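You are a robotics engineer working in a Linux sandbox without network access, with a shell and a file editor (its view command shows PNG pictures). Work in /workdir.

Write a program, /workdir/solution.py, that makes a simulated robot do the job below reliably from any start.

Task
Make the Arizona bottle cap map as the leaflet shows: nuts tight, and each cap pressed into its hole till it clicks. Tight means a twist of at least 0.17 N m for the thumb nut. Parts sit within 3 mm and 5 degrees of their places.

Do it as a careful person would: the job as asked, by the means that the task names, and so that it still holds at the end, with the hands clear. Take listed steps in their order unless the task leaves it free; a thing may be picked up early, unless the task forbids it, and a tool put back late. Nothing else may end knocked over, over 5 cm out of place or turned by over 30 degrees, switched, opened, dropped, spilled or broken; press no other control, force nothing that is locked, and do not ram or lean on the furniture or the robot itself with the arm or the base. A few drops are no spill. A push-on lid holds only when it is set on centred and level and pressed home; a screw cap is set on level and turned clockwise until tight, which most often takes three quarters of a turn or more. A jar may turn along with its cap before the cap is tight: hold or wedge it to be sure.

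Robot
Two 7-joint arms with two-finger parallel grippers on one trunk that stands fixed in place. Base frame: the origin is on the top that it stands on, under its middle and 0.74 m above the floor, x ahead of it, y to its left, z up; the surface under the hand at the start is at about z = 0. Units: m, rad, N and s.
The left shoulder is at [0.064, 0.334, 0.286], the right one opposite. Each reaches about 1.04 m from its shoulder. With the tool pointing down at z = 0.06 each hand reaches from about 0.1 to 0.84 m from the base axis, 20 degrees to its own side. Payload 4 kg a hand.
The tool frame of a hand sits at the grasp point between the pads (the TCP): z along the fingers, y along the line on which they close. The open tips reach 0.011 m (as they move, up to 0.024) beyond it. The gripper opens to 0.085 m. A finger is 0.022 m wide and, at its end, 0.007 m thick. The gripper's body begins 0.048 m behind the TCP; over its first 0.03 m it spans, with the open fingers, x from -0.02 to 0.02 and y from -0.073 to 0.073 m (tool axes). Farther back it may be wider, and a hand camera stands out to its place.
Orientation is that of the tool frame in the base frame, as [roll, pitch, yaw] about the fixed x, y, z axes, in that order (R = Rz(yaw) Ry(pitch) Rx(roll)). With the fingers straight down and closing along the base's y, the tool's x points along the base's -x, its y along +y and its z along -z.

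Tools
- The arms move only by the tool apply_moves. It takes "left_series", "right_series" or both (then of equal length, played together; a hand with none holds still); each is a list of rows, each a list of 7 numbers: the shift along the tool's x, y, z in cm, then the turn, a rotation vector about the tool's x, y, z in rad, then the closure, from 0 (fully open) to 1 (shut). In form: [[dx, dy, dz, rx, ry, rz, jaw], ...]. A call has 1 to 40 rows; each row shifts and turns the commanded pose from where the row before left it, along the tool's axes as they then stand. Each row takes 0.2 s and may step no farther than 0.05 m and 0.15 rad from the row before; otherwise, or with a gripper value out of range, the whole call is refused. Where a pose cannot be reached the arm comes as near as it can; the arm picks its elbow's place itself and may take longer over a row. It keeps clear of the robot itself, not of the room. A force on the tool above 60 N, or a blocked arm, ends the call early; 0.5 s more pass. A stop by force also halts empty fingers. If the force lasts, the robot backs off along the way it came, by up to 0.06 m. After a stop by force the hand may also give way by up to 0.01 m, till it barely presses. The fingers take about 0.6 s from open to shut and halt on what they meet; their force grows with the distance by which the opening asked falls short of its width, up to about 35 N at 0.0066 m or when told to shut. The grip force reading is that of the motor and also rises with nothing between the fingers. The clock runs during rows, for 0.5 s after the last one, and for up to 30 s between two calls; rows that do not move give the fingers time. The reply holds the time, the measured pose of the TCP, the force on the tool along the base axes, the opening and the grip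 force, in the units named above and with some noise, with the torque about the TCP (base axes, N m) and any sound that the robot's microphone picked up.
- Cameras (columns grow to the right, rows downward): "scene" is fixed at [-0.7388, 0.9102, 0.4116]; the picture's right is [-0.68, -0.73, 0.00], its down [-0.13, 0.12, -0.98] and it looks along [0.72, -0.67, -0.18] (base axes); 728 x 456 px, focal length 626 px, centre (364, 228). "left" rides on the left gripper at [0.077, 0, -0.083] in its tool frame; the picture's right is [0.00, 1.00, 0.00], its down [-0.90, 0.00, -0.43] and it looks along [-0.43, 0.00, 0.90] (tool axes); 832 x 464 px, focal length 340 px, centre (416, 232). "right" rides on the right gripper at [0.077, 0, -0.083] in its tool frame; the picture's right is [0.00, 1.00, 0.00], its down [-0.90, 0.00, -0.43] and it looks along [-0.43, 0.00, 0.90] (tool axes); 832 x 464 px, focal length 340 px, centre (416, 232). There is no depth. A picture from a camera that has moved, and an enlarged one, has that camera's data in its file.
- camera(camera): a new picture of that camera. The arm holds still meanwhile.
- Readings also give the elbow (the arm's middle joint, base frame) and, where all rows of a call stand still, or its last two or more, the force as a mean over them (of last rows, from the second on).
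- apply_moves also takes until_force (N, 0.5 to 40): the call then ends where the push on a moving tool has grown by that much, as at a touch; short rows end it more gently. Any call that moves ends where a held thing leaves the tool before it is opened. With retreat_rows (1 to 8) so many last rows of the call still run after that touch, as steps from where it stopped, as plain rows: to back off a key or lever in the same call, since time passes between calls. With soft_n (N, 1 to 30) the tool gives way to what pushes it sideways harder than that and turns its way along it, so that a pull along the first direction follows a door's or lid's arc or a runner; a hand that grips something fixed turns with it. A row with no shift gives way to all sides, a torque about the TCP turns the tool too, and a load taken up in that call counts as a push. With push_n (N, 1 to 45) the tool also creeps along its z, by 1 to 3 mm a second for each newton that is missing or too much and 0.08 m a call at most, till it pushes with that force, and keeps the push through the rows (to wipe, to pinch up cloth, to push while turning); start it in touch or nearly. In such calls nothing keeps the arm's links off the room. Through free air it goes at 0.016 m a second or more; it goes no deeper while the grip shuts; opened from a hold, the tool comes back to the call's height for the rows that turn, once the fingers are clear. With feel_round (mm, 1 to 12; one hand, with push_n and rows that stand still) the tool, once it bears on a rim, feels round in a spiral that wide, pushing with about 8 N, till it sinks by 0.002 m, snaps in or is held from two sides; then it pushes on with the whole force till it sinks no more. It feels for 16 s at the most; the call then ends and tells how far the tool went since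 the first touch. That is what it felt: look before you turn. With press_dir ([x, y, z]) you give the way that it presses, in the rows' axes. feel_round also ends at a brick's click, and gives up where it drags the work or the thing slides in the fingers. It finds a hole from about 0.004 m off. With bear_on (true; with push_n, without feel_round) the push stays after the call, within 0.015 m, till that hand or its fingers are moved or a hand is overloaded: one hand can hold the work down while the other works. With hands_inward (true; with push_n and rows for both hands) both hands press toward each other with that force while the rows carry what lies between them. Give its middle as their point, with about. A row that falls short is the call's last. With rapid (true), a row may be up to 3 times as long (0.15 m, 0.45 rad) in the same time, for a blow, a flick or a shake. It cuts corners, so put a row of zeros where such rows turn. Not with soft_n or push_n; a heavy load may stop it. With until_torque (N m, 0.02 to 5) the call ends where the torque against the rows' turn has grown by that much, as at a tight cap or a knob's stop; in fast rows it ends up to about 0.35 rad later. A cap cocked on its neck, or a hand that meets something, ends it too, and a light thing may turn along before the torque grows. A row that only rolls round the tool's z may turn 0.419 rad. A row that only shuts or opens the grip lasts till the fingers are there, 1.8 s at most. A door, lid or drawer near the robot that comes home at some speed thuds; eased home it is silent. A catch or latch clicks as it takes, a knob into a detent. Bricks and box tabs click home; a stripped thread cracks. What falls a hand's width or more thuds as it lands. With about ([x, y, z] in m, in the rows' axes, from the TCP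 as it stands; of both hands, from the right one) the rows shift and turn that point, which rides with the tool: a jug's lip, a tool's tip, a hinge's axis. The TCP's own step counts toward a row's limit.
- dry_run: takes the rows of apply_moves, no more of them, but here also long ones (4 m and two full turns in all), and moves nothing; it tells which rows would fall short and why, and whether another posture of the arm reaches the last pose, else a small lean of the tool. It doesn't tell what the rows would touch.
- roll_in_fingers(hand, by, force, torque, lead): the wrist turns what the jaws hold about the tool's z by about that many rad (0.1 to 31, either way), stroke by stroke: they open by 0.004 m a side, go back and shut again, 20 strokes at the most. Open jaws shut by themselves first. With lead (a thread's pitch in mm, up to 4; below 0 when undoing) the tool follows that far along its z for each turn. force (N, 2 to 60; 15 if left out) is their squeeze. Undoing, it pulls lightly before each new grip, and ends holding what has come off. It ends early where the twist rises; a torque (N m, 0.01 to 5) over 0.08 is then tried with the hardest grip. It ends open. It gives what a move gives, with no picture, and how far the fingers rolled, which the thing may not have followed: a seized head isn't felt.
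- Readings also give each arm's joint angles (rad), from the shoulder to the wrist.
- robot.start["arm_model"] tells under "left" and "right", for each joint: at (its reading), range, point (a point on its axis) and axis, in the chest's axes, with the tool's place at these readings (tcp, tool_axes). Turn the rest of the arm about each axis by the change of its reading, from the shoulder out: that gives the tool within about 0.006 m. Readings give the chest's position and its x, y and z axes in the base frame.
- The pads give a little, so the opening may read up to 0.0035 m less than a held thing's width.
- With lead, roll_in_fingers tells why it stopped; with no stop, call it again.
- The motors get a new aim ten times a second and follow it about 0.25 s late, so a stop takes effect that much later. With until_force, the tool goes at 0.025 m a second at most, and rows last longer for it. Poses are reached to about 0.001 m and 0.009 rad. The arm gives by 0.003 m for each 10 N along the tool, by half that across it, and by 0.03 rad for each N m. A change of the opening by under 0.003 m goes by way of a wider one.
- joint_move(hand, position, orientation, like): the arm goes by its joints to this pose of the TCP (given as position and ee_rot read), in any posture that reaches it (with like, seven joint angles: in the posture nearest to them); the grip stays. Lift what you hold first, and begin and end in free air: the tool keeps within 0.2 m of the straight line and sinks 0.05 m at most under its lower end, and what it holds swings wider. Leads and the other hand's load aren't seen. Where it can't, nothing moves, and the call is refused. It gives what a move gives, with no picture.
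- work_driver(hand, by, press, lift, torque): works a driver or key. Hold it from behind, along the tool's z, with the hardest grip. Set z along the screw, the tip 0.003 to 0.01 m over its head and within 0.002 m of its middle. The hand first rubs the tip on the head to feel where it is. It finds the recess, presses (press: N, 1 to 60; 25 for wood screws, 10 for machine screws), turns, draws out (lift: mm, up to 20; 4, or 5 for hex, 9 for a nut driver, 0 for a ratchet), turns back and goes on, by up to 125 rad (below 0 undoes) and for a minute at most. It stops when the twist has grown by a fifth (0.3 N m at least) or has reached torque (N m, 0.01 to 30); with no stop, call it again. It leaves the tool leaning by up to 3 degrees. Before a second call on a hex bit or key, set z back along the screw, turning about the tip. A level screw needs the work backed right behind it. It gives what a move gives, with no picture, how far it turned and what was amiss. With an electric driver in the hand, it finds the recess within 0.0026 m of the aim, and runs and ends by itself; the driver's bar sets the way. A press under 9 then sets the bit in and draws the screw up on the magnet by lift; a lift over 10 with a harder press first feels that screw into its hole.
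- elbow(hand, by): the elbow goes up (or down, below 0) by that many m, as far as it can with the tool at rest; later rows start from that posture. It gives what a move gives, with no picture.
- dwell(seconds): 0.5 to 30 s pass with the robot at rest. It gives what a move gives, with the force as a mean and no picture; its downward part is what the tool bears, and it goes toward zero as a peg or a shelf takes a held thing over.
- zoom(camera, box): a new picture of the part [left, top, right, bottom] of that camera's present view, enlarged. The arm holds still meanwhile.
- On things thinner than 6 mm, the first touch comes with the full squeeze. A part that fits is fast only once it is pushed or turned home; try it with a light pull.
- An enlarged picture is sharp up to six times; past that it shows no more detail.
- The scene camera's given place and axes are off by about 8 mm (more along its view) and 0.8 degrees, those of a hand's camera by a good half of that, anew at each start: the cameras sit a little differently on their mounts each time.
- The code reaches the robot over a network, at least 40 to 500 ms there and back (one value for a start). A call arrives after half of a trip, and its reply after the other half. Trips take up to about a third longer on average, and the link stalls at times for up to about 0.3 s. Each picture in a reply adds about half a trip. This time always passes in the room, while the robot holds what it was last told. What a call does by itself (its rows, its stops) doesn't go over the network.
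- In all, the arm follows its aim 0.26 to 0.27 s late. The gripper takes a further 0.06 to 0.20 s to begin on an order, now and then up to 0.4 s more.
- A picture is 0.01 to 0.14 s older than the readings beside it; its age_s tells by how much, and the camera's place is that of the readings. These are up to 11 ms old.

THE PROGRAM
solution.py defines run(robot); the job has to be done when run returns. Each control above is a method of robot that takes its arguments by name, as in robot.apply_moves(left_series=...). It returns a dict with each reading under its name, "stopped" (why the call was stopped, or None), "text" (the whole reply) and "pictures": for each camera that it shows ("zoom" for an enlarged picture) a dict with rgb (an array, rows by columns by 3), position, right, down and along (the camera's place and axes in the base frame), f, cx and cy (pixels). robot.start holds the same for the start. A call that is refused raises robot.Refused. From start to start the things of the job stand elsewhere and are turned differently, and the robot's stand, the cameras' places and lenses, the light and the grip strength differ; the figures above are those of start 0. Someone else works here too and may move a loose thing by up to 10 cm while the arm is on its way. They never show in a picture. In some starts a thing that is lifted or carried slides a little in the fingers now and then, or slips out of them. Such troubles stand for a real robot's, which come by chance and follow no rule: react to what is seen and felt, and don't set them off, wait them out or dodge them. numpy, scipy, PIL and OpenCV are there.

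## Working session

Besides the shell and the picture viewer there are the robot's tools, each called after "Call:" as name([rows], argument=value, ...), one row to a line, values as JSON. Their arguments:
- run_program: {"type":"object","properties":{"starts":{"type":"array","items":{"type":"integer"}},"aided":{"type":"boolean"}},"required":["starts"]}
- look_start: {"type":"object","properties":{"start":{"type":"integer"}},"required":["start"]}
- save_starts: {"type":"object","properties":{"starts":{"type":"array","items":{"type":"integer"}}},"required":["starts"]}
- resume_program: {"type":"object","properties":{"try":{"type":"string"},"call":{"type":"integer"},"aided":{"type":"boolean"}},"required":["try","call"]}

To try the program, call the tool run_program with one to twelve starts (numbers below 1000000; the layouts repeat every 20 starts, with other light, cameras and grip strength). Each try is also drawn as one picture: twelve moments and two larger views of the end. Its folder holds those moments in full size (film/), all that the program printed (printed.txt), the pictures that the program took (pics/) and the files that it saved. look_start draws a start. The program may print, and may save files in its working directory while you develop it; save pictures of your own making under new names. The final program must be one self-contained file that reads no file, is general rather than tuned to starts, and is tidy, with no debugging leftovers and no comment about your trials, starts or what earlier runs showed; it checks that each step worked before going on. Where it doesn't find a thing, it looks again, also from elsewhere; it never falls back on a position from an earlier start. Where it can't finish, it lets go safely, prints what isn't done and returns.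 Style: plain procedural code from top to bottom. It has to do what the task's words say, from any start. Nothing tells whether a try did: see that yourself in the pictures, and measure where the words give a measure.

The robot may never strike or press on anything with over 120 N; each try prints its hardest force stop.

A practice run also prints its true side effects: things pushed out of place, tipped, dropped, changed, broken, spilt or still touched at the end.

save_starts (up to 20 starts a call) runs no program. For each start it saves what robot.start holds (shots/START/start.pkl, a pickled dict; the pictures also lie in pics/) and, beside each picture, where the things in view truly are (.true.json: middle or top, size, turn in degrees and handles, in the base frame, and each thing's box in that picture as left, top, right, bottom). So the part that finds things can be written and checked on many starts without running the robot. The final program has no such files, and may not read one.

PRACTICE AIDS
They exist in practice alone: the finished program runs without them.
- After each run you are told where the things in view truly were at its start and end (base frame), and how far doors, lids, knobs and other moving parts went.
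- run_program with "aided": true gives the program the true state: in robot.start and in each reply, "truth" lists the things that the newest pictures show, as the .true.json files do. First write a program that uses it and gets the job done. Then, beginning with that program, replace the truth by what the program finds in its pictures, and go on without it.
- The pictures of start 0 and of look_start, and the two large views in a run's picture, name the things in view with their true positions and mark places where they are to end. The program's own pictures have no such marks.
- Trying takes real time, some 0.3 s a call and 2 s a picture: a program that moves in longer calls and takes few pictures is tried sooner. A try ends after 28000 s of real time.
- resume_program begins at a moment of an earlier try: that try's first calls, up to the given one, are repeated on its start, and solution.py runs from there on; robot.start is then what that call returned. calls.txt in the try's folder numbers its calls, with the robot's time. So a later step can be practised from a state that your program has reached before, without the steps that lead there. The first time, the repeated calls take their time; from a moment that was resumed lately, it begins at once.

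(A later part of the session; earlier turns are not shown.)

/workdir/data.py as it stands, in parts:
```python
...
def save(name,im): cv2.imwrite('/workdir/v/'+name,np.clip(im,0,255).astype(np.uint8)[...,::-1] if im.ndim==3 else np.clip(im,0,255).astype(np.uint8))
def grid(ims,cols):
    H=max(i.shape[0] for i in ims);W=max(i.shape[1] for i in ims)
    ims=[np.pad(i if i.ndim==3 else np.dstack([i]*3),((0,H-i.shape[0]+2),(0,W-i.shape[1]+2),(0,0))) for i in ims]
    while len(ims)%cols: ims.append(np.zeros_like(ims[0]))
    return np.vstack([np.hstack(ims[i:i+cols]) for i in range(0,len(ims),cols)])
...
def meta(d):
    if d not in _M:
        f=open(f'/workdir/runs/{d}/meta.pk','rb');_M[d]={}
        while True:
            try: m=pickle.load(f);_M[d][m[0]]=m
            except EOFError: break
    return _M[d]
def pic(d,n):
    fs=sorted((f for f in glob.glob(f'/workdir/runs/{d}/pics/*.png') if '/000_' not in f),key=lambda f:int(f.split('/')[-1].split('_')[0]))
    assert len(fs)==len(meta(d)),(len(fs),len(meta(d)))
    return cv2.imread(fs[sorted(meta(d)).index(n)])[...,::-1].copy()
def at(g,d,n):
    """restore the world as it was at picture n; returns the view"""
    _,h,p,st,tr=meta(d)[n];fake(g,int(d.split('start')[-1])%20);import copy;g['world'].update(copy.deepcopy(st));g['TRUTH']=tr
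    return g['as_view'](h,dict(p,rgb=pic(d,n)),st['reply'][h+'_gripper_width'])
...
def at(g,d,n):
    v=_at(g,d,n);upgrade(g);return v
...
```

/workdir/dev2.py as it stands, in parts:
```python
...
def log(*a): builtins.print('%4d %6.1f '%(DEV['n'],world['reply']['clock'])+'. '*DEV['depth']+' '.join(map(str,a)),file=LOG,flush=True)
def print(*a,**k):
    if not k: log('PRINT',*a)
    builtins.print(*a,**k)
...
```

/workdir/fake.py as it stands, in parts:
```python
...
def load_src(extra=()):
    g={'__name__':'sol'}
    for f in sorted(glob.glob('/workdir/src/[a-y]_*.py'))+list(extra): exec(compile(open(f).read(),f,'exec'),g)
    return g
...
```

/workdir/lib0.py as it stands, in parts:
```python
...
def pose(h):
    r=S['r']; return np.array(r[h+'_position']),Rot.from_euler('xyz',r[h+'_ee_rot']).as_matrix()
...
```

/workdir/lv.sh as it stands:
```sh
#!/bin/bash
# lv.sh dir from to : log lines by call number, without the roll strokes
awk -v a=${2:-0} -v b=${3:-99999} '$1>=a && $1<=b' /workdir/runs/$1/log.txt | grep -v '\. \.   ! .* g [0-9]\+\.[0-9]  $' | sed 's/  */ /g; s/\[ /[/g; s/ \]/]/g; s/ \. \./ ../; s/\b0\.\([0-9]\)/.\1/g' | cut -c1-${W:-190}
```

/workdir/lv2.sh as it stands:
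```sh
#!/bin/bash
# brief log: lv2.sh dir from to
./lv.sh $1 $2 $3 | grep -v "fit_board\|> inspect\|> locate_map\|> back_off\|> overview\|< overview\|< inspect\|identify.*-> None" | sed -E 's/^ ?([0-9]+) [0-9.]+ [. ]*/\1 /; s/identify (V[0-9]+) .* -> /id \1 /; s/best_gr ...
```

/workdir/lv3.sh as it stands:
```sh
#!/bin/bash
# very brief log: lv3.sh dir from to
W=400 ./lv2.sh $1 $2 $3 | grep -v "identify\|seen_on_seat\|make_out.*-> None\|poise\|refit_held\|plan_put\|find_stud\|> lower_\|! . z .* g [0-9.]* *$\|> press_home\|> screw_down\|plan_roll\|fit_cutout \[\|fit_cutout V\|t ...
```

View /workdir/v/a.png

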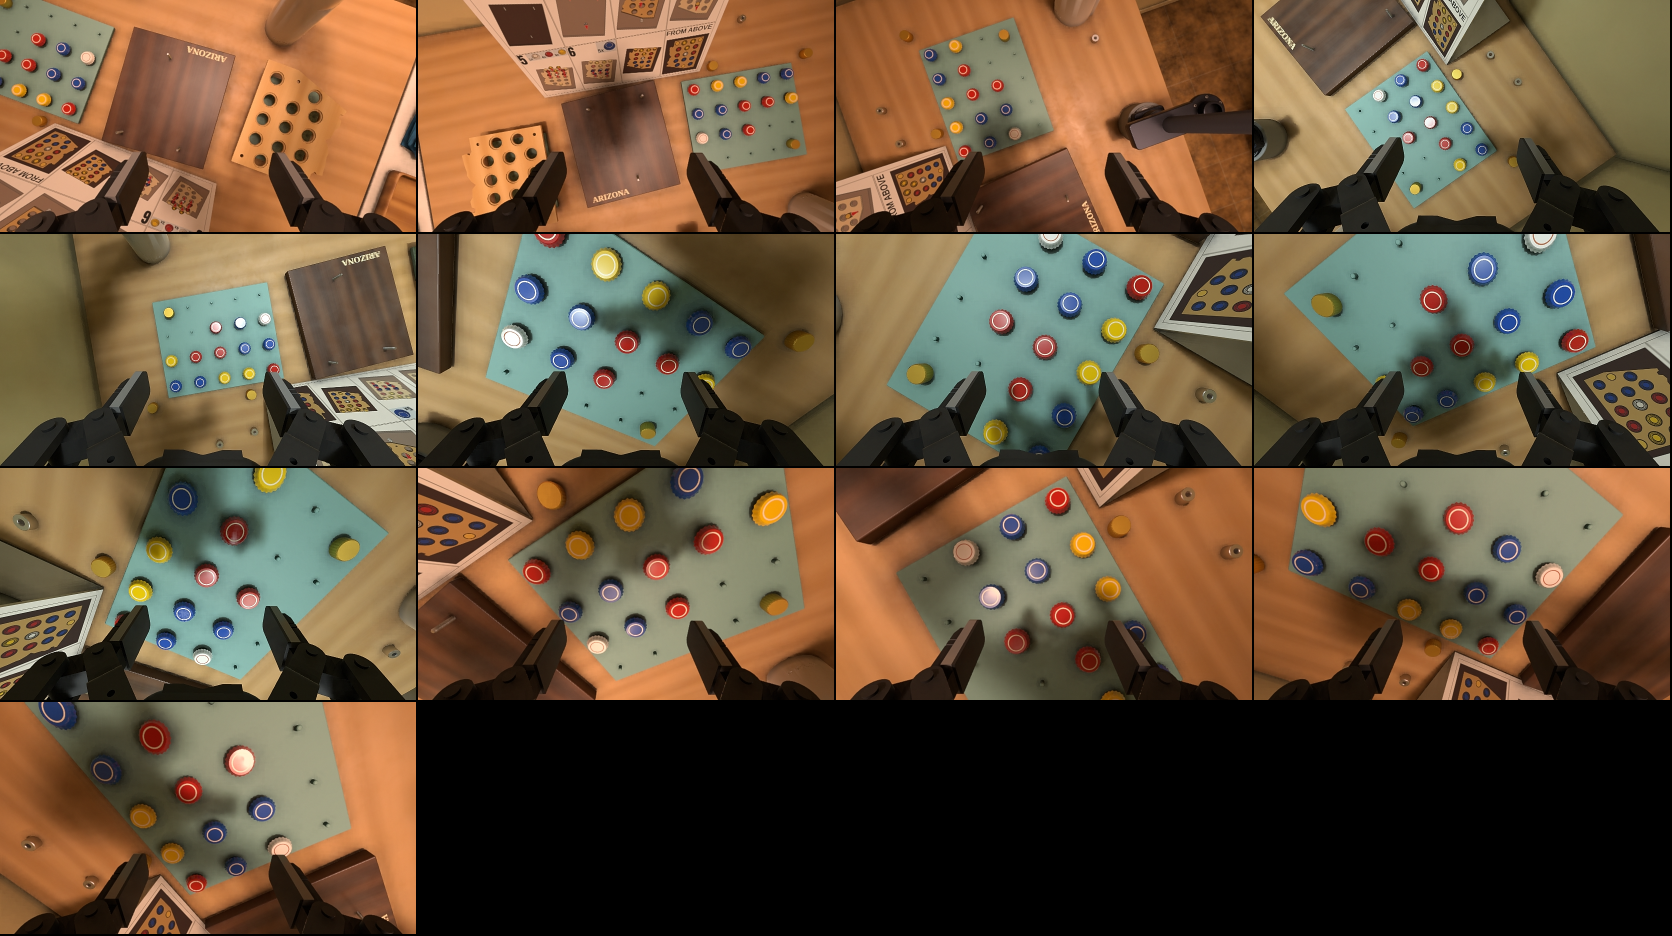

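```bash
cd /workdir && ls runs/041_start30 runs/041_start30/film | head -40; ls runs | sed 's/_start.*//' | uniq -c | tail -8; cat > /tmp/b.py <<'E'
from t33 import *; import t33; g=t33.g=load_src()
cv2.setNumThreads(1)
def survey_views(d):
    M=meta(d); n0=next(n for n in M if M[n][3]['loose']); ns=[n for n in M if n<n0]
    at(g,d,n0); W=g['world']
    return W,[g['as_view'](M[n][1],dict(M[n][2],rgb=pic(d,n)),M[n][3]['reply'][M[n][1]+'_gripper_width']) for n in ns]
def job(d):
    W,views=survey_views(d); pose=W['blocks']['tray'][0]; out=d
    for h in ('left','right'):
        vs=[v for v in views if v['hand']==h]
        P=g['placed'](pose,g['level_grid']((-.11,-.14),(.11,.14),.01,0)[...,:2],.01)
        L=np.vstack([np.log(g['sample'](v,P)[g['in_sight'](v,P)]+15) for v in vs])
        t=np.median(np.c_[L[:,1]-L[:,2],L[:,0]-L[:,1],L[:,1]],0)
        out+=' | %s tray %s'%(h[0],t.round(2))
        wc=min(W['loose'],key=lambda c:np.linalg.norm(g['turned'](c['centre'][:2]-pose[:2],-pose[2])-[-.032,.124]))
        T=[g['tone_of'](v,wc) for v in vs if g['in_sight'](v,wc['centre']+.016*g['heading'](g['SIDES'])).all()]
        out+=' %s %s d %s'%(wc['name'][0],np.median(T,0).round(2),(np.median(T,0)-t[:2]).round(2))
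    return out
if __name__=='__main__':
    D=sorted(glob.glob('runs/041_*')+glob.glob('runs/038_*')+glob.glob('runs/039_start[1-5]')+glob.glob('runs/039_start8'))
    for r in Pool(2).map(job,[d.split('/')[-1] for d in D]): print(r)
E
./py /tmp/b.py
```

```text
runs/041_start30:
calls.txt
film
film.png
log.txt
meta.pk
moves.txt
pics
printed.txt
solution.py

runs/041_start30/film:
00_0s.png
01_87s.png
02_176s.png
03_286s.png
04_454s.png
05_713s.png
06_1085s.png
07_1336s.png
08_1647s.png
09_2030s.png
10_2626s.png
11_3203s.png
      1 033
      1 034
      1 035
      6 037
     12 038
     12 039
      8 040
     12 041
038_start10 | l tray [ 0.02 -0.28  4.99] w [ 0.03 -0.06] d [0.01 0.22] | r tray [ 0.05 -0.22  5.02] w [0.07 0.11] d [0.03 0.33]
038_start11 | l tray [ 0.07 -0.19  4.94] w [0.09 0.09] d [0.02 0.29] | r tray [ 0.09 -0.15  4.93] w [0.09 0.12] d [-0.01  0.27]
038_start13 | l tray [ 0.05 -0.23  4.96] w [0.07 0.08] d [0.02 0.3 ] | r tray [ 0.06 -0.23  5.07] w [0.08 0.09] d [0.03 0.31]
038_start14 | l tray [ 0.07 -0.2   4.78] w [0.07 0.07] d [0.   0.27] | r tray [ 0.05 -0.2   4.84] w [0.04 0.05] d [-0.01  0.26]
038_start15 | l tray [ 0.04 -0.23  5.12] w [0.04 0.07] d [-0.   0.3] | r tray [ 0.04 -0.26  5.06] w [ 0.04 -0.08] d [0.   0.18]
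None
None
None
038_start4 | l tray [ 0.02 -0.27  4.85] w [ 0.01 -0.04] d [-0.    0.24] | r tray [ 0.01 -0.25  4.81] w [ 0.   -0.03] d [-0.    0.22]
038_start6 | l tray [ 0.04 -0.22  4.84] w [0.03 0.05] d [-0.01  0.27] | r tray [ 0.06 -0.17  4.81] w [0.05 0.09] d [-0.01  0.26]
038_start7 | l tray [ 0.04 -0.22  5.13] w [0.05 0.06] d [0.01 0.28] | r tray [ 0.02 -0.23  5.04] w [0.02 0.  ] d [-0.    0.23]
038_start9 | l tray [ 0.02 -0.24  5.04] w [0.02 0.05] d [0.  0.3] | r tray [ 0.01 -0.25  5.14] w [0.04 0.08] d [0.03 0.33]
039_start1 | l tray [ 0.05 -0.23  4.95] w [0.06 0.04] d [0.   0.28] | r tray [ 0.05 -0.22  5.14] w [0.08 0.1 ] d [0.03 0.32]
039_start2 | l tray [ 0.08 -0.24  4.98] w [0.1  0.06] d [0.02 0.3 ] | r tray [ 0.08 -0.19  5.02] w [0.08 0.08] d [-0.    0.27]
039_start3 | l tray [-0.   -0.28  4.96] w [ 0.01 -0.05] d [0.01 0.23] | r tray [-0.01 -0.25  5.01] w [-0.01 -0.05] d [-0.    0.19]
039_start4 | l tray [ 0.02 -0.27  4.81] w [ 0.01 -0.04] d [-0.    0.24] | r tray [ 0.01 -0.25  4.86] w [ 0.   -0.03] d [-0.    0.22]
039_start5 | l tray [ 0.03 -0.23  4.84] w [0.03 0.05] d [-0.    0.28] | r tray [ 0.04 -0.22  5.04] w [0.04 0.07] d [0.  0.3]
039_start8 | l tray [ 0.07 -0.23  4.8 ] w [0.06 0.04] d [-0.    0.26] | r tray [ 0.06 -0.21  4.89] w [0.06 0.05] d [-0.01  0.26]
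041_start20 | l tray [ 0.03 -0.29  4.94] w [ 0.03 -0.09] d [-0.    0.21] | r tray [ 0.08 -0.21  5.06] w [0.08 0.07] d [-0.    0.28]
041_start21 | l tray [ 0.07 -0.22  4.9 ] w [0.12 0.09] d [0.05 0.31] | r tray [ 0.06 -0.18  4.98] w [0.08 0.1 ] d [0.02 0.28]
041_start22 | l tray [ 0.05 -0.23  5.05] w [0.05 0.06] d [0.01 0.29] | r tray [ 0.06 -0.2   5.03] w [0.06 0.08] d [0.   0.28]
041_start23 | l tray [ 0.11 -0.18  4.84] w [0.12 0.09] d [0.01 0.27] | r tray [ 0.11 -0.16  5.08] w [0.12 0.11] d [0.02 0.26]
041_start24 | l tray [ 0.1  -0.22  4.9 ] w [0.1  0.05] d [-0.    0.27] | r tray [ 0.07 -0.21  5.08] w [0.07 0.08] d [0.01 0.29]
041_start25 | l tray [ 0.   -0.25  5.13] w [0.05 0.04] d [0.05 0.29] | r tray [ 0.01 -0.23  5.19] w [ 0.02 -0.06] d [0.01 0.18]
041_start26 | l tray [ 0.03 -0.2   5.25] w [0.04 0.03] d [0.01 0.23] | r tray [ 0.03 -0.22  5.32] w [ 0.03 -0.02] d [0.   0.19]
041_start27 | l tray [ 0.08 -0.19  4.97] w [0.08 0.09] d [-0.    0.28] | r tray [ 0.08 -0.18  5.09] w [0.09 0.11] d [0.01 0.29]
041_start28 | l tray [ 0.03 -0.25  4.93] w [0.03 0.03] d [-0.    0.28] | r tray [ 0.02 -0.27  5.  ] w [ 0.02 -0.07] d [0.  0.2]
041_start29 | l tray [ 0.11 -0.2   5.05] w [0.13 0.1 ] d [0.02 0.29] | r tray [ 0.05 -0.24  4.88] w [ 0.05 -0.04] d [0.  0.2]
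041_start30 | l tray [ 0.19 -0.    4.95] r [0.2  0.24] d [0.   0.25] | r tray [ 0.06 -0.25  5.15] r [ 0.07 -0.05] d [0.02 0.2 ]
041_start31 | l tray [ 0.03 -0.24  5.08] w [0.04 0.02] d [0.01 0.27] | r tray [ 0.03 -0.23  5.03] w [0.03 0.02] d [-0.    0.25]
```

```bash
cd /workdir && for s in 20 21 22 23 24 25 26 27 28 29 31; do echo "$s snaps $(grep -c snap runs/041_start$s/moves.txt) thud $(grep -c thud runs/041_start$s/moves.txt) pickF $(grep -c 'pick.*False' runs/041_start$s/log.txt) drags $(grep -c '> drag' runs/041_start$s/log.txt) setdown $(grep -c '> set_down' runs/041_start$s/log.txt) touch30 $(grep -c 'touch.* 30 ->' runs/041_start$s/log.txt) other: $(grep -o 'heard.*' runs/041_start$s/moves.txt | sort | uniq -c | tr '\n' ' ')"; done; W=100 ./lv3.sh 041_start21 850 1800 | cut -c1-2500; W=100 ./lv3.sh 041_start28 30 1800 | grep -v "^[0-9]* > fit_cap [a-z]* [0-9]*|[0-9]* grip [^|]*|[0-9]* see [^|]*|[0-9]* touch 18 -> .04[01]$" | cut -c1-1500;  W=100 ./lv3.sh 041_start25 30 1800 | grep "PRINT" -A1
```

```text
20 snaps 13 thud 0 pickF 0 drags 1 setdown 0 touch30 0 other:      13 heard: snap'] 
21 snaps 13 thud 0 pickF 5 drags 5 setdown 6 touch30 2 other:      13 heard: snap'] 
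22 snaps 13 thud 0 pickF 1 drags 0 setdown 1 touch30 0 other:      13 heard: snap'] 
23 snaps 13 thud 0 pickF 0 drags 0 setdown 0 touch30 0 other:      13 heard: snap'] 
24 snaps 13 thud 0 pickF 2 drags 1 setdown 0 touch30 2 other:      13 heard: snap'] 
25 snaps 13 thud 0 pickF 0 drags 0 setdown 0 touch30 0 other:      13 heard: snap'] 
26 snaps 13 thud 0 pickF 0 drags 1 setdown 0 touch30 0 other:      13 heard: snap'] 
27 snaps 13 thud 0 pickF 0 drags 1 setdown 0 touch30 2 other:      13 heard: snap'] 
28 snaps 13 thud 0 pickF 6 drags 1 setdown 2 touch30 0 other:      13 heard: snap'] 
29 snaps 13 thud 0 pickF 0 drags 0 setdown 1 touch30 0 other:      13 heard: snap'] 
31 snaps 13 thud 0 pickF 1 drags 0 setdown 0 touch30 0 other:      13 heard: snap'] 
857 > fit_cap blue 12|877 see blue([.236 -.039 .005][-.17 .17 -.97] .35)|877 grip left .05 lean 0 side)|900 see blue([.243 .033 .039] .68)|907 touch 18 -> .041
908 > fit_cap blue 10|908 grip left .04 lean 0 side)|934 see blue([.293 .043 .039] .65)|944 touch 18 -> .041
945 > fit_cap blue 9|945 grip right .27 lean 0 side)|976 see blue([.285 .095 .04] .65)|987 touch 18 -> .041
988 > fit_cap blue 11|988 grip right .13 lean 0 side)|1021 see blue([.241 .127 .04] .68)|1025 touch 18 -> .041
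1026 > fit_cap blue 8|1026 grip right inf lean 0 I side)|1026 CLEAR|1026 drag [-.003 .003 -0.] [.017 -.017 0.]|1026 PRINT blue 9: no hand can get above [.23 -.04 .01]
1028 > fit_cap blue 8|1033 see blue([.236 -.040 .006][-.14 .23 -.96] .27)|1033 grip right inf lean 0 I side)|1033 CLEAR|1033 drag [-.002 .004 -0.] [.024 -.006 0.]|1043 see blue([.227 -.043 .007]DOWN .28)|1043 grip left 6.84 lean -15 I side)|1051 see blue([.227 -.042 .006][.1 -.24 -.97] .35)|1051 grip right 9.14 lean 60 I side)|1062 pick False|1062 grip left 8.19 lean -40 I side)|1074 pick False|1074 grip left 9.60 lean -40 I side)|1085 pick False|1085 grip left 10.94 lean -40 I side)|1094 pick False|1094 grip left 12.38 lean -40 I side)|1094 CLEAR|1094 drag [.000 -.005 -0.] [.021 -.012 0.]|1105 see blue([.243 -.046 .003]DOWN .50)|1105 grip left 7.23 lean -30 I side)|1123 down left 4.61 lean 58 tilt 94 WIPE)|1132 > locate_tray|1139 see blue([.325 -.254 .013]DOWN .47)|1139 grip right 6.51 lean -40 I side)|1165 down right 3.57 lean 58 tilt 82 WIPE)|1174 > locate_tray|1178 see blue([.420 -.245 .014]DOWN .57)|1178 grip left 6.38 lean -40 I side)|1195 down left 3.52 lean 58 tilt 82 WIPE)|1207 > locate_tray|1210 see blue([.449 -.232 .013]DOWN .48)|1210 grip left 6.67 lean -40 I side)|1225 down left 3.33 lean 58 tilt 82 WIPE)|1238 > locate_tray|1243 see blue([.434 -.208 .021][.43 -.36 .83] .53)|1243 grip left .40 lean 0 side)|1276 see blue([.277 .149 .039] .72)|1283 touch 18 -> .041|1286 PRINT The map is finished.|1286 END real 4039 cpu 242|
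34 fit_mount left L7 -> True {'right': array([-.000, .003, .012, -.008 , .004 , -.005]), 'left': arr|34 list_caps L13 -> None Counter({'blue': 5, 'red': 4, 'yellow': 3, 'white': 1})|35 see spacer([.261 -.183 .016] .55)|37 see nut([.140 -.232 .007] .70)|41 see nut([.221 -.364 .012][-0. -.56 .83] .41)|44 see nut([.141 -.053 .007] .69)|45 see spacer([.169 -.127 .007] .48)|50 see spacer([.499 -.196 .006] .51)
57 > fit_spacer spacer 1|57 grip left .23 lean 0 side)
78 > fit_spacer spacer 2|78 grip right .42 lean 0 side)|86 see spacer([.490 -.288 .006] .54)|86 grip right .31 lean 0 side)
112 > fit_spacer spacer 0|112 grip left .44 lean 0 side)
135 > fit_spacer spacer 0|142 see spacer([.416 .024 .026] .48)|142 grip left .25 lean 0 side)
168 > fit_cutout_on_studs cutout 0|168 > locate_cutout|177 plan_cutout -> left 1.16 lean -0)|177 > take_cutout left 1.16 lean -0)|191 lower_cutout [.337 .100 -1.570] .038 .025 -> .000
194 > fit_nut nut 1|194 grip left .13 lean 0 side)|274 touch 3 -> .052
275 > fit_nut nut 2|275 grip left 2.35 lean 0 side)|372 touch 3 -> .052
373 > fit_nut nut 0|373 grip left 3.94 lean 22 I side)|388 down left 2.77 lean 42 tilt 14)|393 grip left .11 lean 0 side)
409 > fit_nut nut 0|413 see nut([.234 -.127 .017] .62)|413 grip left .01 lean 0 side)|499 touch 3 -> .052
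766 > fit_cap blue 12|766 grip left .05 lean 0 side)|778 pick False|778 grip left 1.29 lean 0 side)|808 see blue([.254 .035 .04] .51)|811 touch 18 -> .041
812 > fit_cap blue 10|812 grip left .03 lean 0 side)|822 pick False|822 grip left 1.29 lean 0 side)|841 see blue([.304 .036 .039] .51)|849 touch 18 -> .041
878 > fit_cap blue 11|878 grip right .27 lean 0 side)|905 PRINT blue 12: the cap does not lie at its hole
908 > fit_cap blue 11|911 see blue([.247 .110 .041] .62)|911 grip right 1.88 lean -23 skirt)|922 pick False|922 grip right 3.13 lean -23 skirt)|937 pick False|937 grip right 4.54 lean -23 skirt)|950 pick False|950 grip right 5.83 lean -23 skirt)|961 pick False|961 grip right 7.07 lean -23 skirt)|961 CLEAR|961 drag [-.004 .002 0.] [-.021 .012 0.]|986 see blue([.214 .123 .024]DOWN .44)|986 grip right 6.58 lean -22 I side)|1001 down right 5.76 lean 58 tilt 100 WIPE)|1010 > locate_tray|1016 see blue([.424 -.135 .021][-.29 .5 .82] .52)|1016 grip right .19 lean 0 side)|1056 see blue([.266 .128 .039] .58)|1061 touch 18 -> .041
1062 > fit_cap blue 8|1062 grip right .16 lean 0 side)|1088 see blue([.306 .144 .039] .62)|1099 touch 18 -> .041|1102 PRINT The map is finished.|1102 END real 3713 cpu 155|
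630 > fit_cap yellow 0|630 grip right .54 lean 0 side)|654 see yellow([.425 .127 .041]DOWN .39)|654 PRINT yellow 1: the cap does not lie at its hole
657 > fit_cap yellow 0|660 see yellow([.425 .123 .039] .41)|665 see yellow([.425 .123 .04] .42)|670 touch 18 -> .041
--
864 > fit_cap blue 8|864 grip right .14 lean 0 side)|893 see blue([.292 .153 .04] .56)|896 touch 18 -> .041|899 PRINT The map is finished.|899 END real 3205 cpu 94|
```

```bash
cd /workdir && cat > /tmp/a.py <<'E'
from t33 import *; import t33; g=t33.g=load_src()
ims=[]
for d,ns in (('041_start30',(49,51,95,250)),('041_start25',(654,656,660,665)),('041_start28',(897,899,901,905,911,986))):
    M=meta(d)
    for n in ns:
        n=max(k for k in M if k<=n); im=cv2.resize(pic(d,n),None,fx=.5,fy=.5,interpolation=cv2.INTER_AREA); cv2.putText(im,d[-2:]+' %d'%n,(3,14),0,.5,(0,255,0),1); ims.append(im)
save('a.png',grid(ims,4))
E
./py /tmp/a.py; ./lv2.sh 041_start30 45 100 | cut -c1-150 | head -40; ./lv2.sh 041_start28 878 912; sed -n '/^89[0-9] /,/^906 /p' runs/041_start28/moves.txt | cut -c1-130
```

```text
45 identify [V45] [.034 -.236 .009] .0150 [spacer,white] None -> spacer([.034 -.2367 .006] .48) 
45 make_out V45 [.034 -.236 .009] .0150 [spacer,white] -> spacer([.034 -.2367 .006] .48) 
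47 make_out V47 [.216 -.062 .016] .0150 [spacer,white] -> None 
49 identify [V49] [.196 .2 .0289] .0150 [spacer,white] None -> spacer([.1936 .2013 .0291][1. .01 .02] .27) 
51 identify [V49,V51] [.1936 .2013 .0291] .0180 [spacer,white] -> spacer([.1948 .1866 .0183][.99 .08 .13] .25) 
51 make_out V49 [.196 .2 .0289] .0150 [spacer,white] -> spacer([.1948 .1866 .0183][.99 .08 .13] .25) 
52 make_out V52 [.2 .152 .0289] .0150 [white] -> None 
55 make_out V55 [.596 -.246 .009] .0150 [white] -> None 
58 make_out V58 [.41 .44 .0179] .0150 [white] -> None 
59 make_out V59 [.408 .392 .0225] .0150 [white] -> None 
60 make_out V60 [.408 .326 .022] .0150 [white] -> None 
61 make_out V61 [.446 .26 .023] .0150 [white] -> None 
63 make_out V63 [.478 .156 .0093] .0150 [white] -> None 
64 make_out V64 [.476 .072 .0139] .0150 [white] -> None 
66 make_out V66 [.478 .302 .009] .0150 [white] -> None 
67 make_out V67 [.478 .27 .009] .0150 [white] -> None 
70 make_out V70 [.634 .398 .009] .0150 [white] -> None 
73 make_out V73 [.198 .002 .0198] .0150 [white] -> None 
75 make_out V75 [.624 -.124 .009] .0150 [white] -> None 
80 make_out V80 [.178 .244 .0136] .0150 [white] -> None 
82 make_out V82 [.334 .316 .0339] .0150 [white] -> None 
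88 > fit_spacer spacer 1
88 grip plan(right .61 lean -30 side 5 [.2014 .1871 .0485] side) 
93 identify [V93] [.1948 .1866 .026] .0450 [spacer,white] None -> spacer([.199 .2012 .0304][-.91 -.08 .41] .48) 
95 identify [V93,V95] [.199 .2012 .0304] .0180 [spacer,white] -> spacer([.1962 .1871 .0211][-.93 -.07 .36] .29) 
95 make_out V93 [.1948 .1866 .026] .0450 [spacer,white] -> spacer([.1962 .1871 .0211][-.93 -.07 .36] .29) 
98 make_out V98 [.182 .234 .0266] .0150 [white] -> None 
100 make_out V100 [.46 -.24 .0121] .0150 [white] -> None 
878 > fit_cap blue 11
878 grip plan(right .27 lean 0 side -45 [.4291 -.2671 .0384] side) 
882 identify [V882] [.4291 -.2671 .0211] .0060 [blue] blue([.4291 -.2671 .0211] .00) -> blue([.4287 -.2677 .0212] .61) 
895 ! r z .0388 F [-.6, -.8, -.2] w .0313 g 11.4 
897 pick True 
897 plan_put [.2656 .1286 .039] -> plan(right .07 lean 0 side 60 [.2655 .1283 .0635]) 
899 > lower_to_hole [.2651 .1288 .039]
901 refit_held -> None held(blue [-.0012 -.0001 .0177] ax [-0. -.018 -1.])
901 poise [.2651 .1288 .039] .0180 .3000 -> [[.2658 .1297 .0567],z[0. 0. -1.]] 
904 > press_home blue 11
905 make_out V905 [.2651 .1288 .039] .0240 [blue] blue([.2651 .1288 .04] .00) -> None 
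905 seen_on_seat V905 blue 11 -> None 
905 PRINT blue 12: the cap does not lie at its hole
908 > fit_cap blue 11
910 make_out V910 [.2654 .1283 .039] .0240 [blue] blue([.2654 .1283 .04] .00) -> None 
910 seen_on_seat V910 blue 11 -> None 
911 identify [V911] [.2651 .1288 .044] .0450 [blue] None -> blue([.2473 .1101 .0411] .62) 
911 make_out V911 [.2651 .1288 .044] .0450 [blue] -> blue([.2473 .1101 .0411] .62) 
911 grip plan(right 1.88 lean -23 side 75 [.2473 .1104 .065] skirt) 
890 1485.2 a r 1 p [0.4279, -0.2681, 0.0607] F [0.2, 1.1, 0.6] M [0.0, -0.03, 0.02] w 0.0438 g 0.0 j [0.19, 0.55, 0.03, 2.08, -0.0
891 1486.1 a r 1 p [0.4286, -0.2669, 0.0608] F [0.4, 0.9, -0.1] M [0.01, 0.01, 0.01] w 0.0438 g 0.1 j [0.19, 0.55, 0.03, 2.08, -0.
892 1488.4 a r 8 p [0.4289, -0.2693, 0.0376] F [0.9, 0.5, 1.4] M [-0.02, 0.01, -0.01] w 0.0438 g 0.0 j [0.18, 0.61, 0.03, 2.09, -0
893 1489.3 a r 1 p [0.4287, -0.2662, 0.0381] F [0.0, 0.6, 0.7] M [-0.01, 0.01, 0.01] w 0.0438 g 0.1 j [0.19, 0.61, 0.03, 2.09, -0.
894 1490.2 a r 1 p [0.4289, -0.2681, 0.039] F [-0.7, 0.4, -0.5] M [-0.02, 0.01, -0.05] w 0.0438 g 0.0 j [0.18, 0.6, 0.03, 2.09, -0
895 1491.4 a r 1 p [0.4285, -0.2675, 0.0388] F [-0.6, -0.8, -0.2] M [0.02, 0.0, -0.01] w 0.0313 g 11.4 j [0.19, 0.6, 0.03, 2.09, -
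896 1492.9 a r 4 p [0.4285, -0.2671, 0.0509] F [0.8, -0.5, -0.5] M [0.01, 0.05, 0.02] w 0.0313 g 12.0 j [0.19, 0.57, 0.03, 2.09, -
897 1494.2 a r 3 p [0.4284, -0.2676, 0.0985] F [0.1, -0.1, 0.3] M [-0.01, 0.0, -0.01] w 0.0313 g 11.7 j [0.17, 0.46, 0.01, 2.05, -
898 1497.6 j r 2 p [0.2655, 0.1283, 0.0933] F [-0.6, 0.5, 0.4] M [0.01, 0.02, -0.02] w 0.0307 g 10.9 j [1.15, 0.69, 0.01, 1.61, -0
900 1498.8 a r 1 p [0.2646, 0.1288, 0.075] F [0.2, 0.3, -0.5] M [-0.01, 0.0, 0.0] w 0.0307 g 10.7 j [1.16, 0.72, 0.01, 1.62, -0.01
902 1501.1 a r 7 p [0.2657, 0.1297, 0.0627] F [0.5, 1.4, -0.4] M [0.01, 0.07, -0.02] w 0.0307 g 10.9 j [1.15, 0.74, 0.01, 1.63, -0
903 1502.6 a r 1 p [0.2658, 0.1297, 0.0627] F [0.0, 0.2, 0.4] M [-0.01, -0.03, 0.01] w 0.0343 g 0.0 j [1.15, 0.74, 0.01, 1.63, -0.
904 1503.6 a r 2 p [0.267, 0.1296, 0.0979] F [-0.3, 0.3, -0.2] M [-0.02, -0.02, -0.05] w 0.0343 g 0.1 j [1.15, 0.68, 0.01, 1.6, -0
906 1506.2 a r 3 p [0.2664, 0.1299, 0.1468] F [0.5, -0.1, -0.8] M [0.01, 0.01, -0.03] w 0.0343 g 0.0 j [1.15, 0.61, 0.0, 1.54, -0.
```

View /workdir/v/a.png

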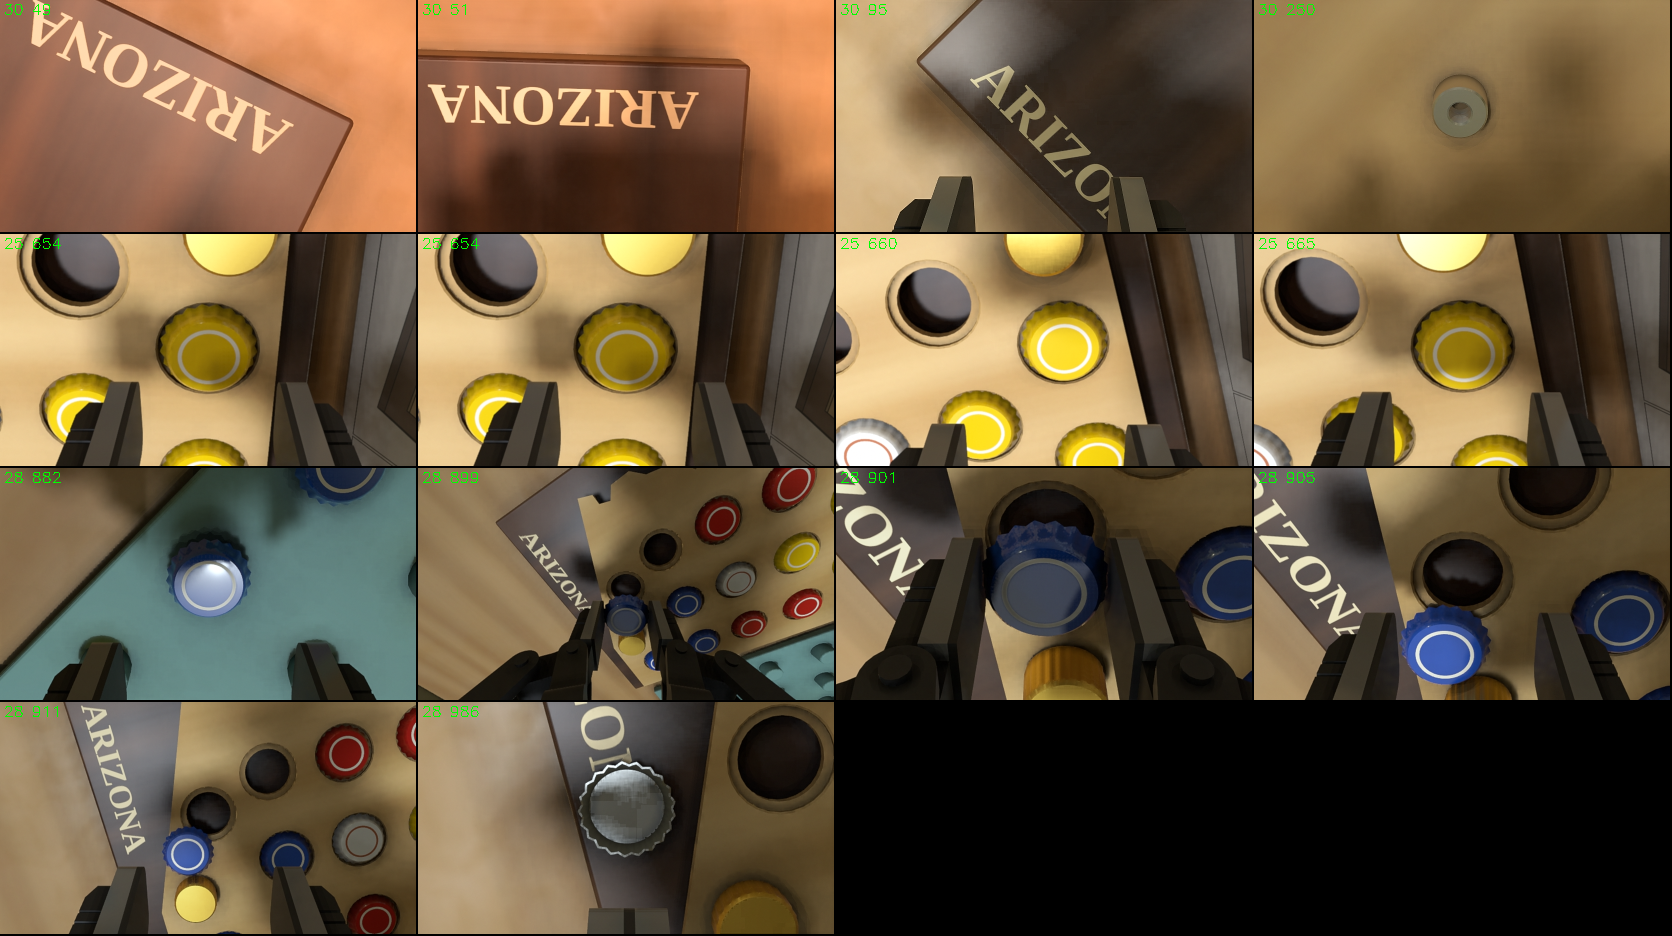

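```bash
cd /workdir && W=150 ./lv2.sh 041_start21 1105 1245 | grep -v "make_out.*None\|^[0-9]* id " | head -60; sed -n '/^1160 /,/^1175 /p;/^1190 /,/^1208 /p;/^1222 /,/^1238 /p' runs/041_start21/moves.txt | sed 's/ j \[.*\]//; s/M \[[^]]*\]//' | cut -c1-130
```

```text
1105 identify [V1105] [.2446 -.0515 .006] .0450 [blue] None -> blue([.2436 -.0461 .0031][-0. -0. -1.] .50) 
1105 make_out V1105 [.2446 -.0515 .006] .0450 [blue] -> blue([.2436 -.0461 .0031][-0. -0. -1.] .50) 
1105 grip plan(left 7.23 lean -30 side -90 [.2436 -.0522 .0283] INDIRECT side) 
1108 identify [V1108] [.2436 -.0461 .0031] .0060 [blue] blue([.2436 -.0461 .0031][-0. -0. -1.] .50) -> blue([.2434 -.046 .0031][-0. -0. -1.
1118 ! l z .0286 F [-.9, -.5, 1.0] w .0308 g 18.4 
1120 pick True 
1120 > set_down [.2787 .1482 .039]
1121 refit_held -> None held(blue [.007 0. .0251] ax [.477 .013 .879])
1123 go_above_any -> plan(left 4.61 lean 58 side -75 [.3017 -.2072 .0351] tilt 94 WIPE) 
1129 ! l z .0355 F [-.1, .5, .6] w .0248 g .1 LEFT
1132 > locate_tray
1139 identify [V1139] [.324 -.252 .019] .0150 [blue] None -> blue([.3254 -.254 .0131][-0. -0. -1.] .47) 
1139 make_out V1139 [.324 -.252 .019] .0150 [blue] -> blue([.3254 -.254 .0131][-0. -0. -1.] .47) 
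1139 grip plan(right 6.51 lean -40 side 105 [.3233 -.2462 .036] INDIRECT side) 
1144 identify [V1144] [.3254 -.254 .0131] .0060 [blue] blue([.3254 -.254 .0131][-0. -0. -1.] .47) -> blue([.3256 -.255 .0131][-0. -0. -1.] 
1159 ! r z .036 F [1.0, -.6, -.2] w .0315 g 21.7 
1161 pick True 
1161 > set_down [.2787 .1482 .039]
1162 refit_held -> None held(blue [.0073 .0004 .0226] ax [.641 .005 .767])
1165 go_above_any -> plan(right 3.57 lean 58 side -105 [.4323 -.216 .0341] tilt 82 WIPE) 
1171 ! r z .0335 F [.2, -.4, .3] w .027 g .1 LEFT
1174 > locate_tray
1178 identify [V1178] [.4331 -.212 .0241] .0450 [blue] None -> blue([.4203 -.2456 .0147][-0. -0. -1.] .57) 
1178 make_out V1178 [.4331 -.212 .0241] .0450 [blue] -> blue([.4203 -.2456 .0147][-0. -0. -1.] .57) 
1178 grip plan(left 6.38 lean -40 side 75 [.4224 -.2378 .0376] INDIRECT side) 
1183 identify [V1183] [.4203 -.2456 .0147] .0060 [blue] blue([.4203 -.2456 .0147][-0. -0. -1.] .57) -> blue([.4196 -.2465 .0131][-0. -0. -1
1190 ! l z .0372 F [-.2, -.1, 3.2] w .0297 g 14.4 
1192 pick True 
1192 > set_down [.2787 .1482 .039]
1193 refit_held -> None held(blue [.0089 -.0002 .0233] ax [.641 .024 .767])
1195 go_above_any -> plan(left 3.52 lean 58 side -60 [.4336 -.2147 .0332] tilt 82 WIPE) 
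1207 > locate_tray
1210 identify [V1210] [.4331 -.212 .0241] .0450 [blue] None -> blue([.4497 -.2328 .0131][-0. -0. -1.] .48) 
1210 make_out V1210 [.4331 -.212 .0241] .0450 [blue] -> blue([.4497 -.2328 .0131][-0. -0. -1.] .48) 
1210 grip plan(left 6.67 lean -40 side 180 [.4416 -.2328 .036] INDIRECT side) 
1213 identify [V1213] [.4497 -.2328 .0131] .0060 [blue] blue([.4497 -.2328 .0131][-0. -0. -1.] .48) -> blue([.4501 -.2327 .0131][-0. -0. -1
1220 ! l z .0363 F [.3, .7, 2.9] w .0304 g 18.1 
1222 pick True 
1222 > set_down [.2787 .1482 .039]
1223 refit_held -> None held(blue [.0066 -.0001 .0246] ax [.641 .003 .767])
1225 go_above_any -> plan(left 3.33 lean 58 side -60 [.4304 -.2057 .0357] tilt 82 WIPE) 
1238 > locate_tray
1241 identify [V1241] [.4292 -.2032 .0241] .0450 [blue] None -> blue([.4342 -.2084 .0213][.43 -.36 .83] .58) 
1243 identify [V1241,V1243] [.4342 -.2084 .0213] .0180 [blue] -> blue([.4342 -.2084 .0212][.43 -.36 .83] .53) 
1243 make_out V1241 [.4292 -.2032 .0241] .0450 [blue] -> blue([.4342 -.2084 .0212][.43 -.36 .83] .53) 
1243 grip plan(left .40 lean 0 side -40 [.4329 -.2073 .0389] side) 
1160 1807.7 a r 5 p [0.3233, -0.2477, 0.0478] F [-0.5, 0.3, -0.5]  w 0.0315 g 21.6  
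1161 1808.8 a r 3 p [0.3242, -0.2479, 0.0958] F [-0.3, 0.2, 1.0]  w 0.0315 g 21.5  
1164 1827.2 j r 2 p [0.3914, -0.2287, 0.0976] F [-0.2, -0.7, -0.2]  w 0.0315 g 22.3  
1165 1832.4 j r 2 p [0.4322, -0.2166, 0.0939] F [0.3, -0.1, 0.2]  w 0.0315 g 21.4  
1166 1833.4 a r 2 p [0.4327, -0.215, 0.0475] F [-0.1, -0.2, -0.1]  w 0.0315 g 21.8  
1167 1834.2 a r 1 p [0.4325, -0.215, 0.0472] F [-0.1, 0.2, -0.1]  w 0.0315 g 21.3  
1168 1835.0 a r 1 p [0.4319, -0.216, 0.0482] F [0.0, -0.6, 0.5]  w 0.0315 g 21.6  
1169 1837.2 a r 8 p [0.4323, -0.2169, 0.0354] F [-0.3, 0.2, 0.7]  w 0.0315 g 21.8  
1170 1838.0 a r 1 p [0.4319, -0.2158, 0.0344] F [0.4, 0.8, 0.5]  w 0.0315 g 21.4  
1171 1841.1 a r 16 p [0.4367, -0.1985, 0.0335] F [0.2, -0.4, 0.3]  w 0.0270 g 0.1 stopped in row 13 (right hand): the held thing l
1172 1842.5 a r 3 p [0.437, -0.1985, 0.032] F [0.2, -0.6, 0.7]  w 0.0270 g 0.1 stopped in row 3 (right hand): the force on the too
1173 1843.7 a r 1 p [0.437, -0.1986, 0.032] F [0.1, -0.1, 0.5]  w 0.0410 g 0.0  
1174 1844.8 a r 3 p [0.4356, -0.1982, 0.0915] F [0.3, 1.3, -0.1]  w 0.0410 g 0.1  
1175 1847.4 j r 2 p [0.3467, -0.1808, 0.2016] F [0.2, 0.0, -0.3]  w 0.0410 g 0.1  
1190 1872.8 a l 1 p [0.4215, -0.2386, 0.0372] F [-0.2, -0.1, 3.2]  w 0.0297 g 14.4  
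1191 1874.2 a l 4 p [0.4222, -0.2388, 0.0483] F [-0.1, 1.0, -0.1]  w 0.0297 g 14.5  
1192 1875.4 a l 3 p [0.4214, -0.2409, 0.0971] F [0.3, 0.3, 0.1]  w 0.0297 g 14.6  
1194 1888.5 j l 2 p [0.4295, -0.2039, 0.0828] F [-0.7, 0.1, -0.4]  w 0.0297 g 14.3  
1195 1893.5 j l 2 p [0.4339, -0.2144, 0.0935] F [0.5, 0.0, 0.5]  w 0.0297 g 14.5  
1196 1894.5 a l 2 p [0.4337, -0.2169, 0.0467] F [-0.2, -0.4, 0.6]  w 0.0297 g 14.2  
1197 1895.3 a l 1 p [0.4334, -0.2137, 0.0481] F [0.2, -0.4, -0.5]  w 0.0297 g 14.6  
1198 1896.1 a l 1 p [0.4334, -0.2137, 0.0476] F [0.0, 0.0, 0.4]  w 0.0297 g 14.7  
1199 1897.0 a l 1 p [0.4338, -0.2149, 0.0467] F [0.0, 0.5, 0.2]  w 0.0297 g 14.7  
1200 1898.9 a l 7 p [0.433, -0.2142, 0.0332] F [-0.8, -0.7, 0.7]  w 0.0297 g 13.8  
1201 1899.7 a l 1 p [0.4343, -0.2148, 0.033] F [0.0, -0.4, -1.1]  w 0.0297 g 14.6  
1202 1900.5 a l 1 p [0.4342, -0.2148, 0.0332] F [0.4, -0.8, 0.2]  w 0.0297 g 14.2  
1203 1901.3 a l 1 p [0.4333, -0.215, 0.0328] F [-0.3, -0.5, 0.5]  w 0.0297 g 14.5  
1204 1905.3 a l 17 p [0.4232, -0.1937, 0.0326] F [0.8, -1.2, 1.0]  w 0.0297 g 14.4  
1205 1906.8 a l 3 p [0.4234, -0.1937, 0.0318] F [-0.2, 0.8, 0.8]  w 0.0297 g 14.1 stopped in row 3 (left hand): the force on the t
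1206 1907.8 a l 1 p [0.4233, -0.1937, 0.0315] F [-0.5, 0.8, 0.1]  w 0.0400 g 0.1  
1207 1909.2 a l 4 p [0.4221, -0.1924, 0.0923] F [0.6, -0.4, -0.1]  w 0.0400 g 0.1  
1208 1913.9 j l 2 p [0.3207, -0.1849, 0.2024] F [0.2, 0.4, -0.5]  w 0.0400 g 0.0  
1222 1936.0 a l 3 p [0.442, -0.232, 0.0954] F [0.0, -0.1, 0.1]  w 0.0304 g 17.9  
1224 1951.2 j l 2 p [0.4324, -0.2526, 0.1261] F [0.7, 0.8, -0.3]  w 0.0304 g 17.9  
1225 1954.9 j l 2 p [0.4303, -0.206, 0.096] F [0.6, -0.8, -1.4]  w 0.0304 g 18.1  
1226 1955.9 a l 2 p [0.4311, -0.2052, 0.0491] F [-0.3, -0.5, -0.4]  w 0.0304 g 17.5  
1227 1956.7 a l 1 p [0.4315, -0.2061, 0.0504] F [-0.1, 0.1, -0.1]  w 0.0304 g 17.4  
1228 1957.5 a l 1 p [0.43, -0.2055, 0.0494] F [0.2, 0.6, -0.8]  w 0.0304 g 17.2  
1229 1959.5 a l 7 p [0.4306, -0.2058, 0.0368] F [0.4, -0.6, -0.7]  w 0.0304 g 17.4  
1230 1960.3 a l 1 p [0.4305, -0.2058, 0.0345] F [-0.6, 0.0, 0.4]  w 0.0304 g 17.5  
1231 1961.1 a l 1 p [0.4298, -0.2061, 0.0356] F [-0.1, 0.0, 0.4]  w 0.0304 g 18.0  
1232 1961.8 a l 1 p [0.4297, -0.2062, 0.0356] F [-0.3, -0.4, 0.1]  w 0.0304 g 18.0  
1233 1962.6 a l 1 p [0.4295, -0.2056, 0.0354] F [0.2, 0.6, -0.9]  w 0.0304 g 17.5  
1234 1963.5 a l 1 p [0.4304, -0.2057, 0.0355] F [0.1, -0.2, -0.4]  w 0.0304 g 17.5  
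1235 1967.3 a l 16 p [0.4185, -0.185, 0.0358] F [1.0, 0.1, 0.8]  w 0.0304 g 17.6  
1236 1968.5 a l 3 p [0.4183, -0.1852, 0.032] F [-0.5, -0.8, 0.2]  w 0.0304 g 17.4  
1237 1969.5 a l 1 p [0.4187, -0.185, 0.0319] F [0.1, -0.4, -0.2]  w 0.0404 g 0.1  
1238 1970.7 a l 3 p [0.4203, -0.1848, 0.0922] F [0.3, -0.4, -1.1]  w 0.0404 g 0.1  
```

```bash
cd /workdir && cat > endv.py <<'E'
# last whole picture of the map in each run + last film frame
from t33 import *; import t33; g=t33.g=load_src()
ims=[]
for D in sorted(glob.glob('runs/'+sys.argv[1])):
    d=D.split('/')[-1]
    im=cv2.imread(D+'/film.png')[...,::-1]
    if len(sys.argv)>2: print(im.shape)
    H,Wd=im.shape[:2]
    ims.append((d,im))
save('a.png',ims[0][1])
E
./py endv.py '041_start20' x
```

```text
(1000, 1280, 3)
```

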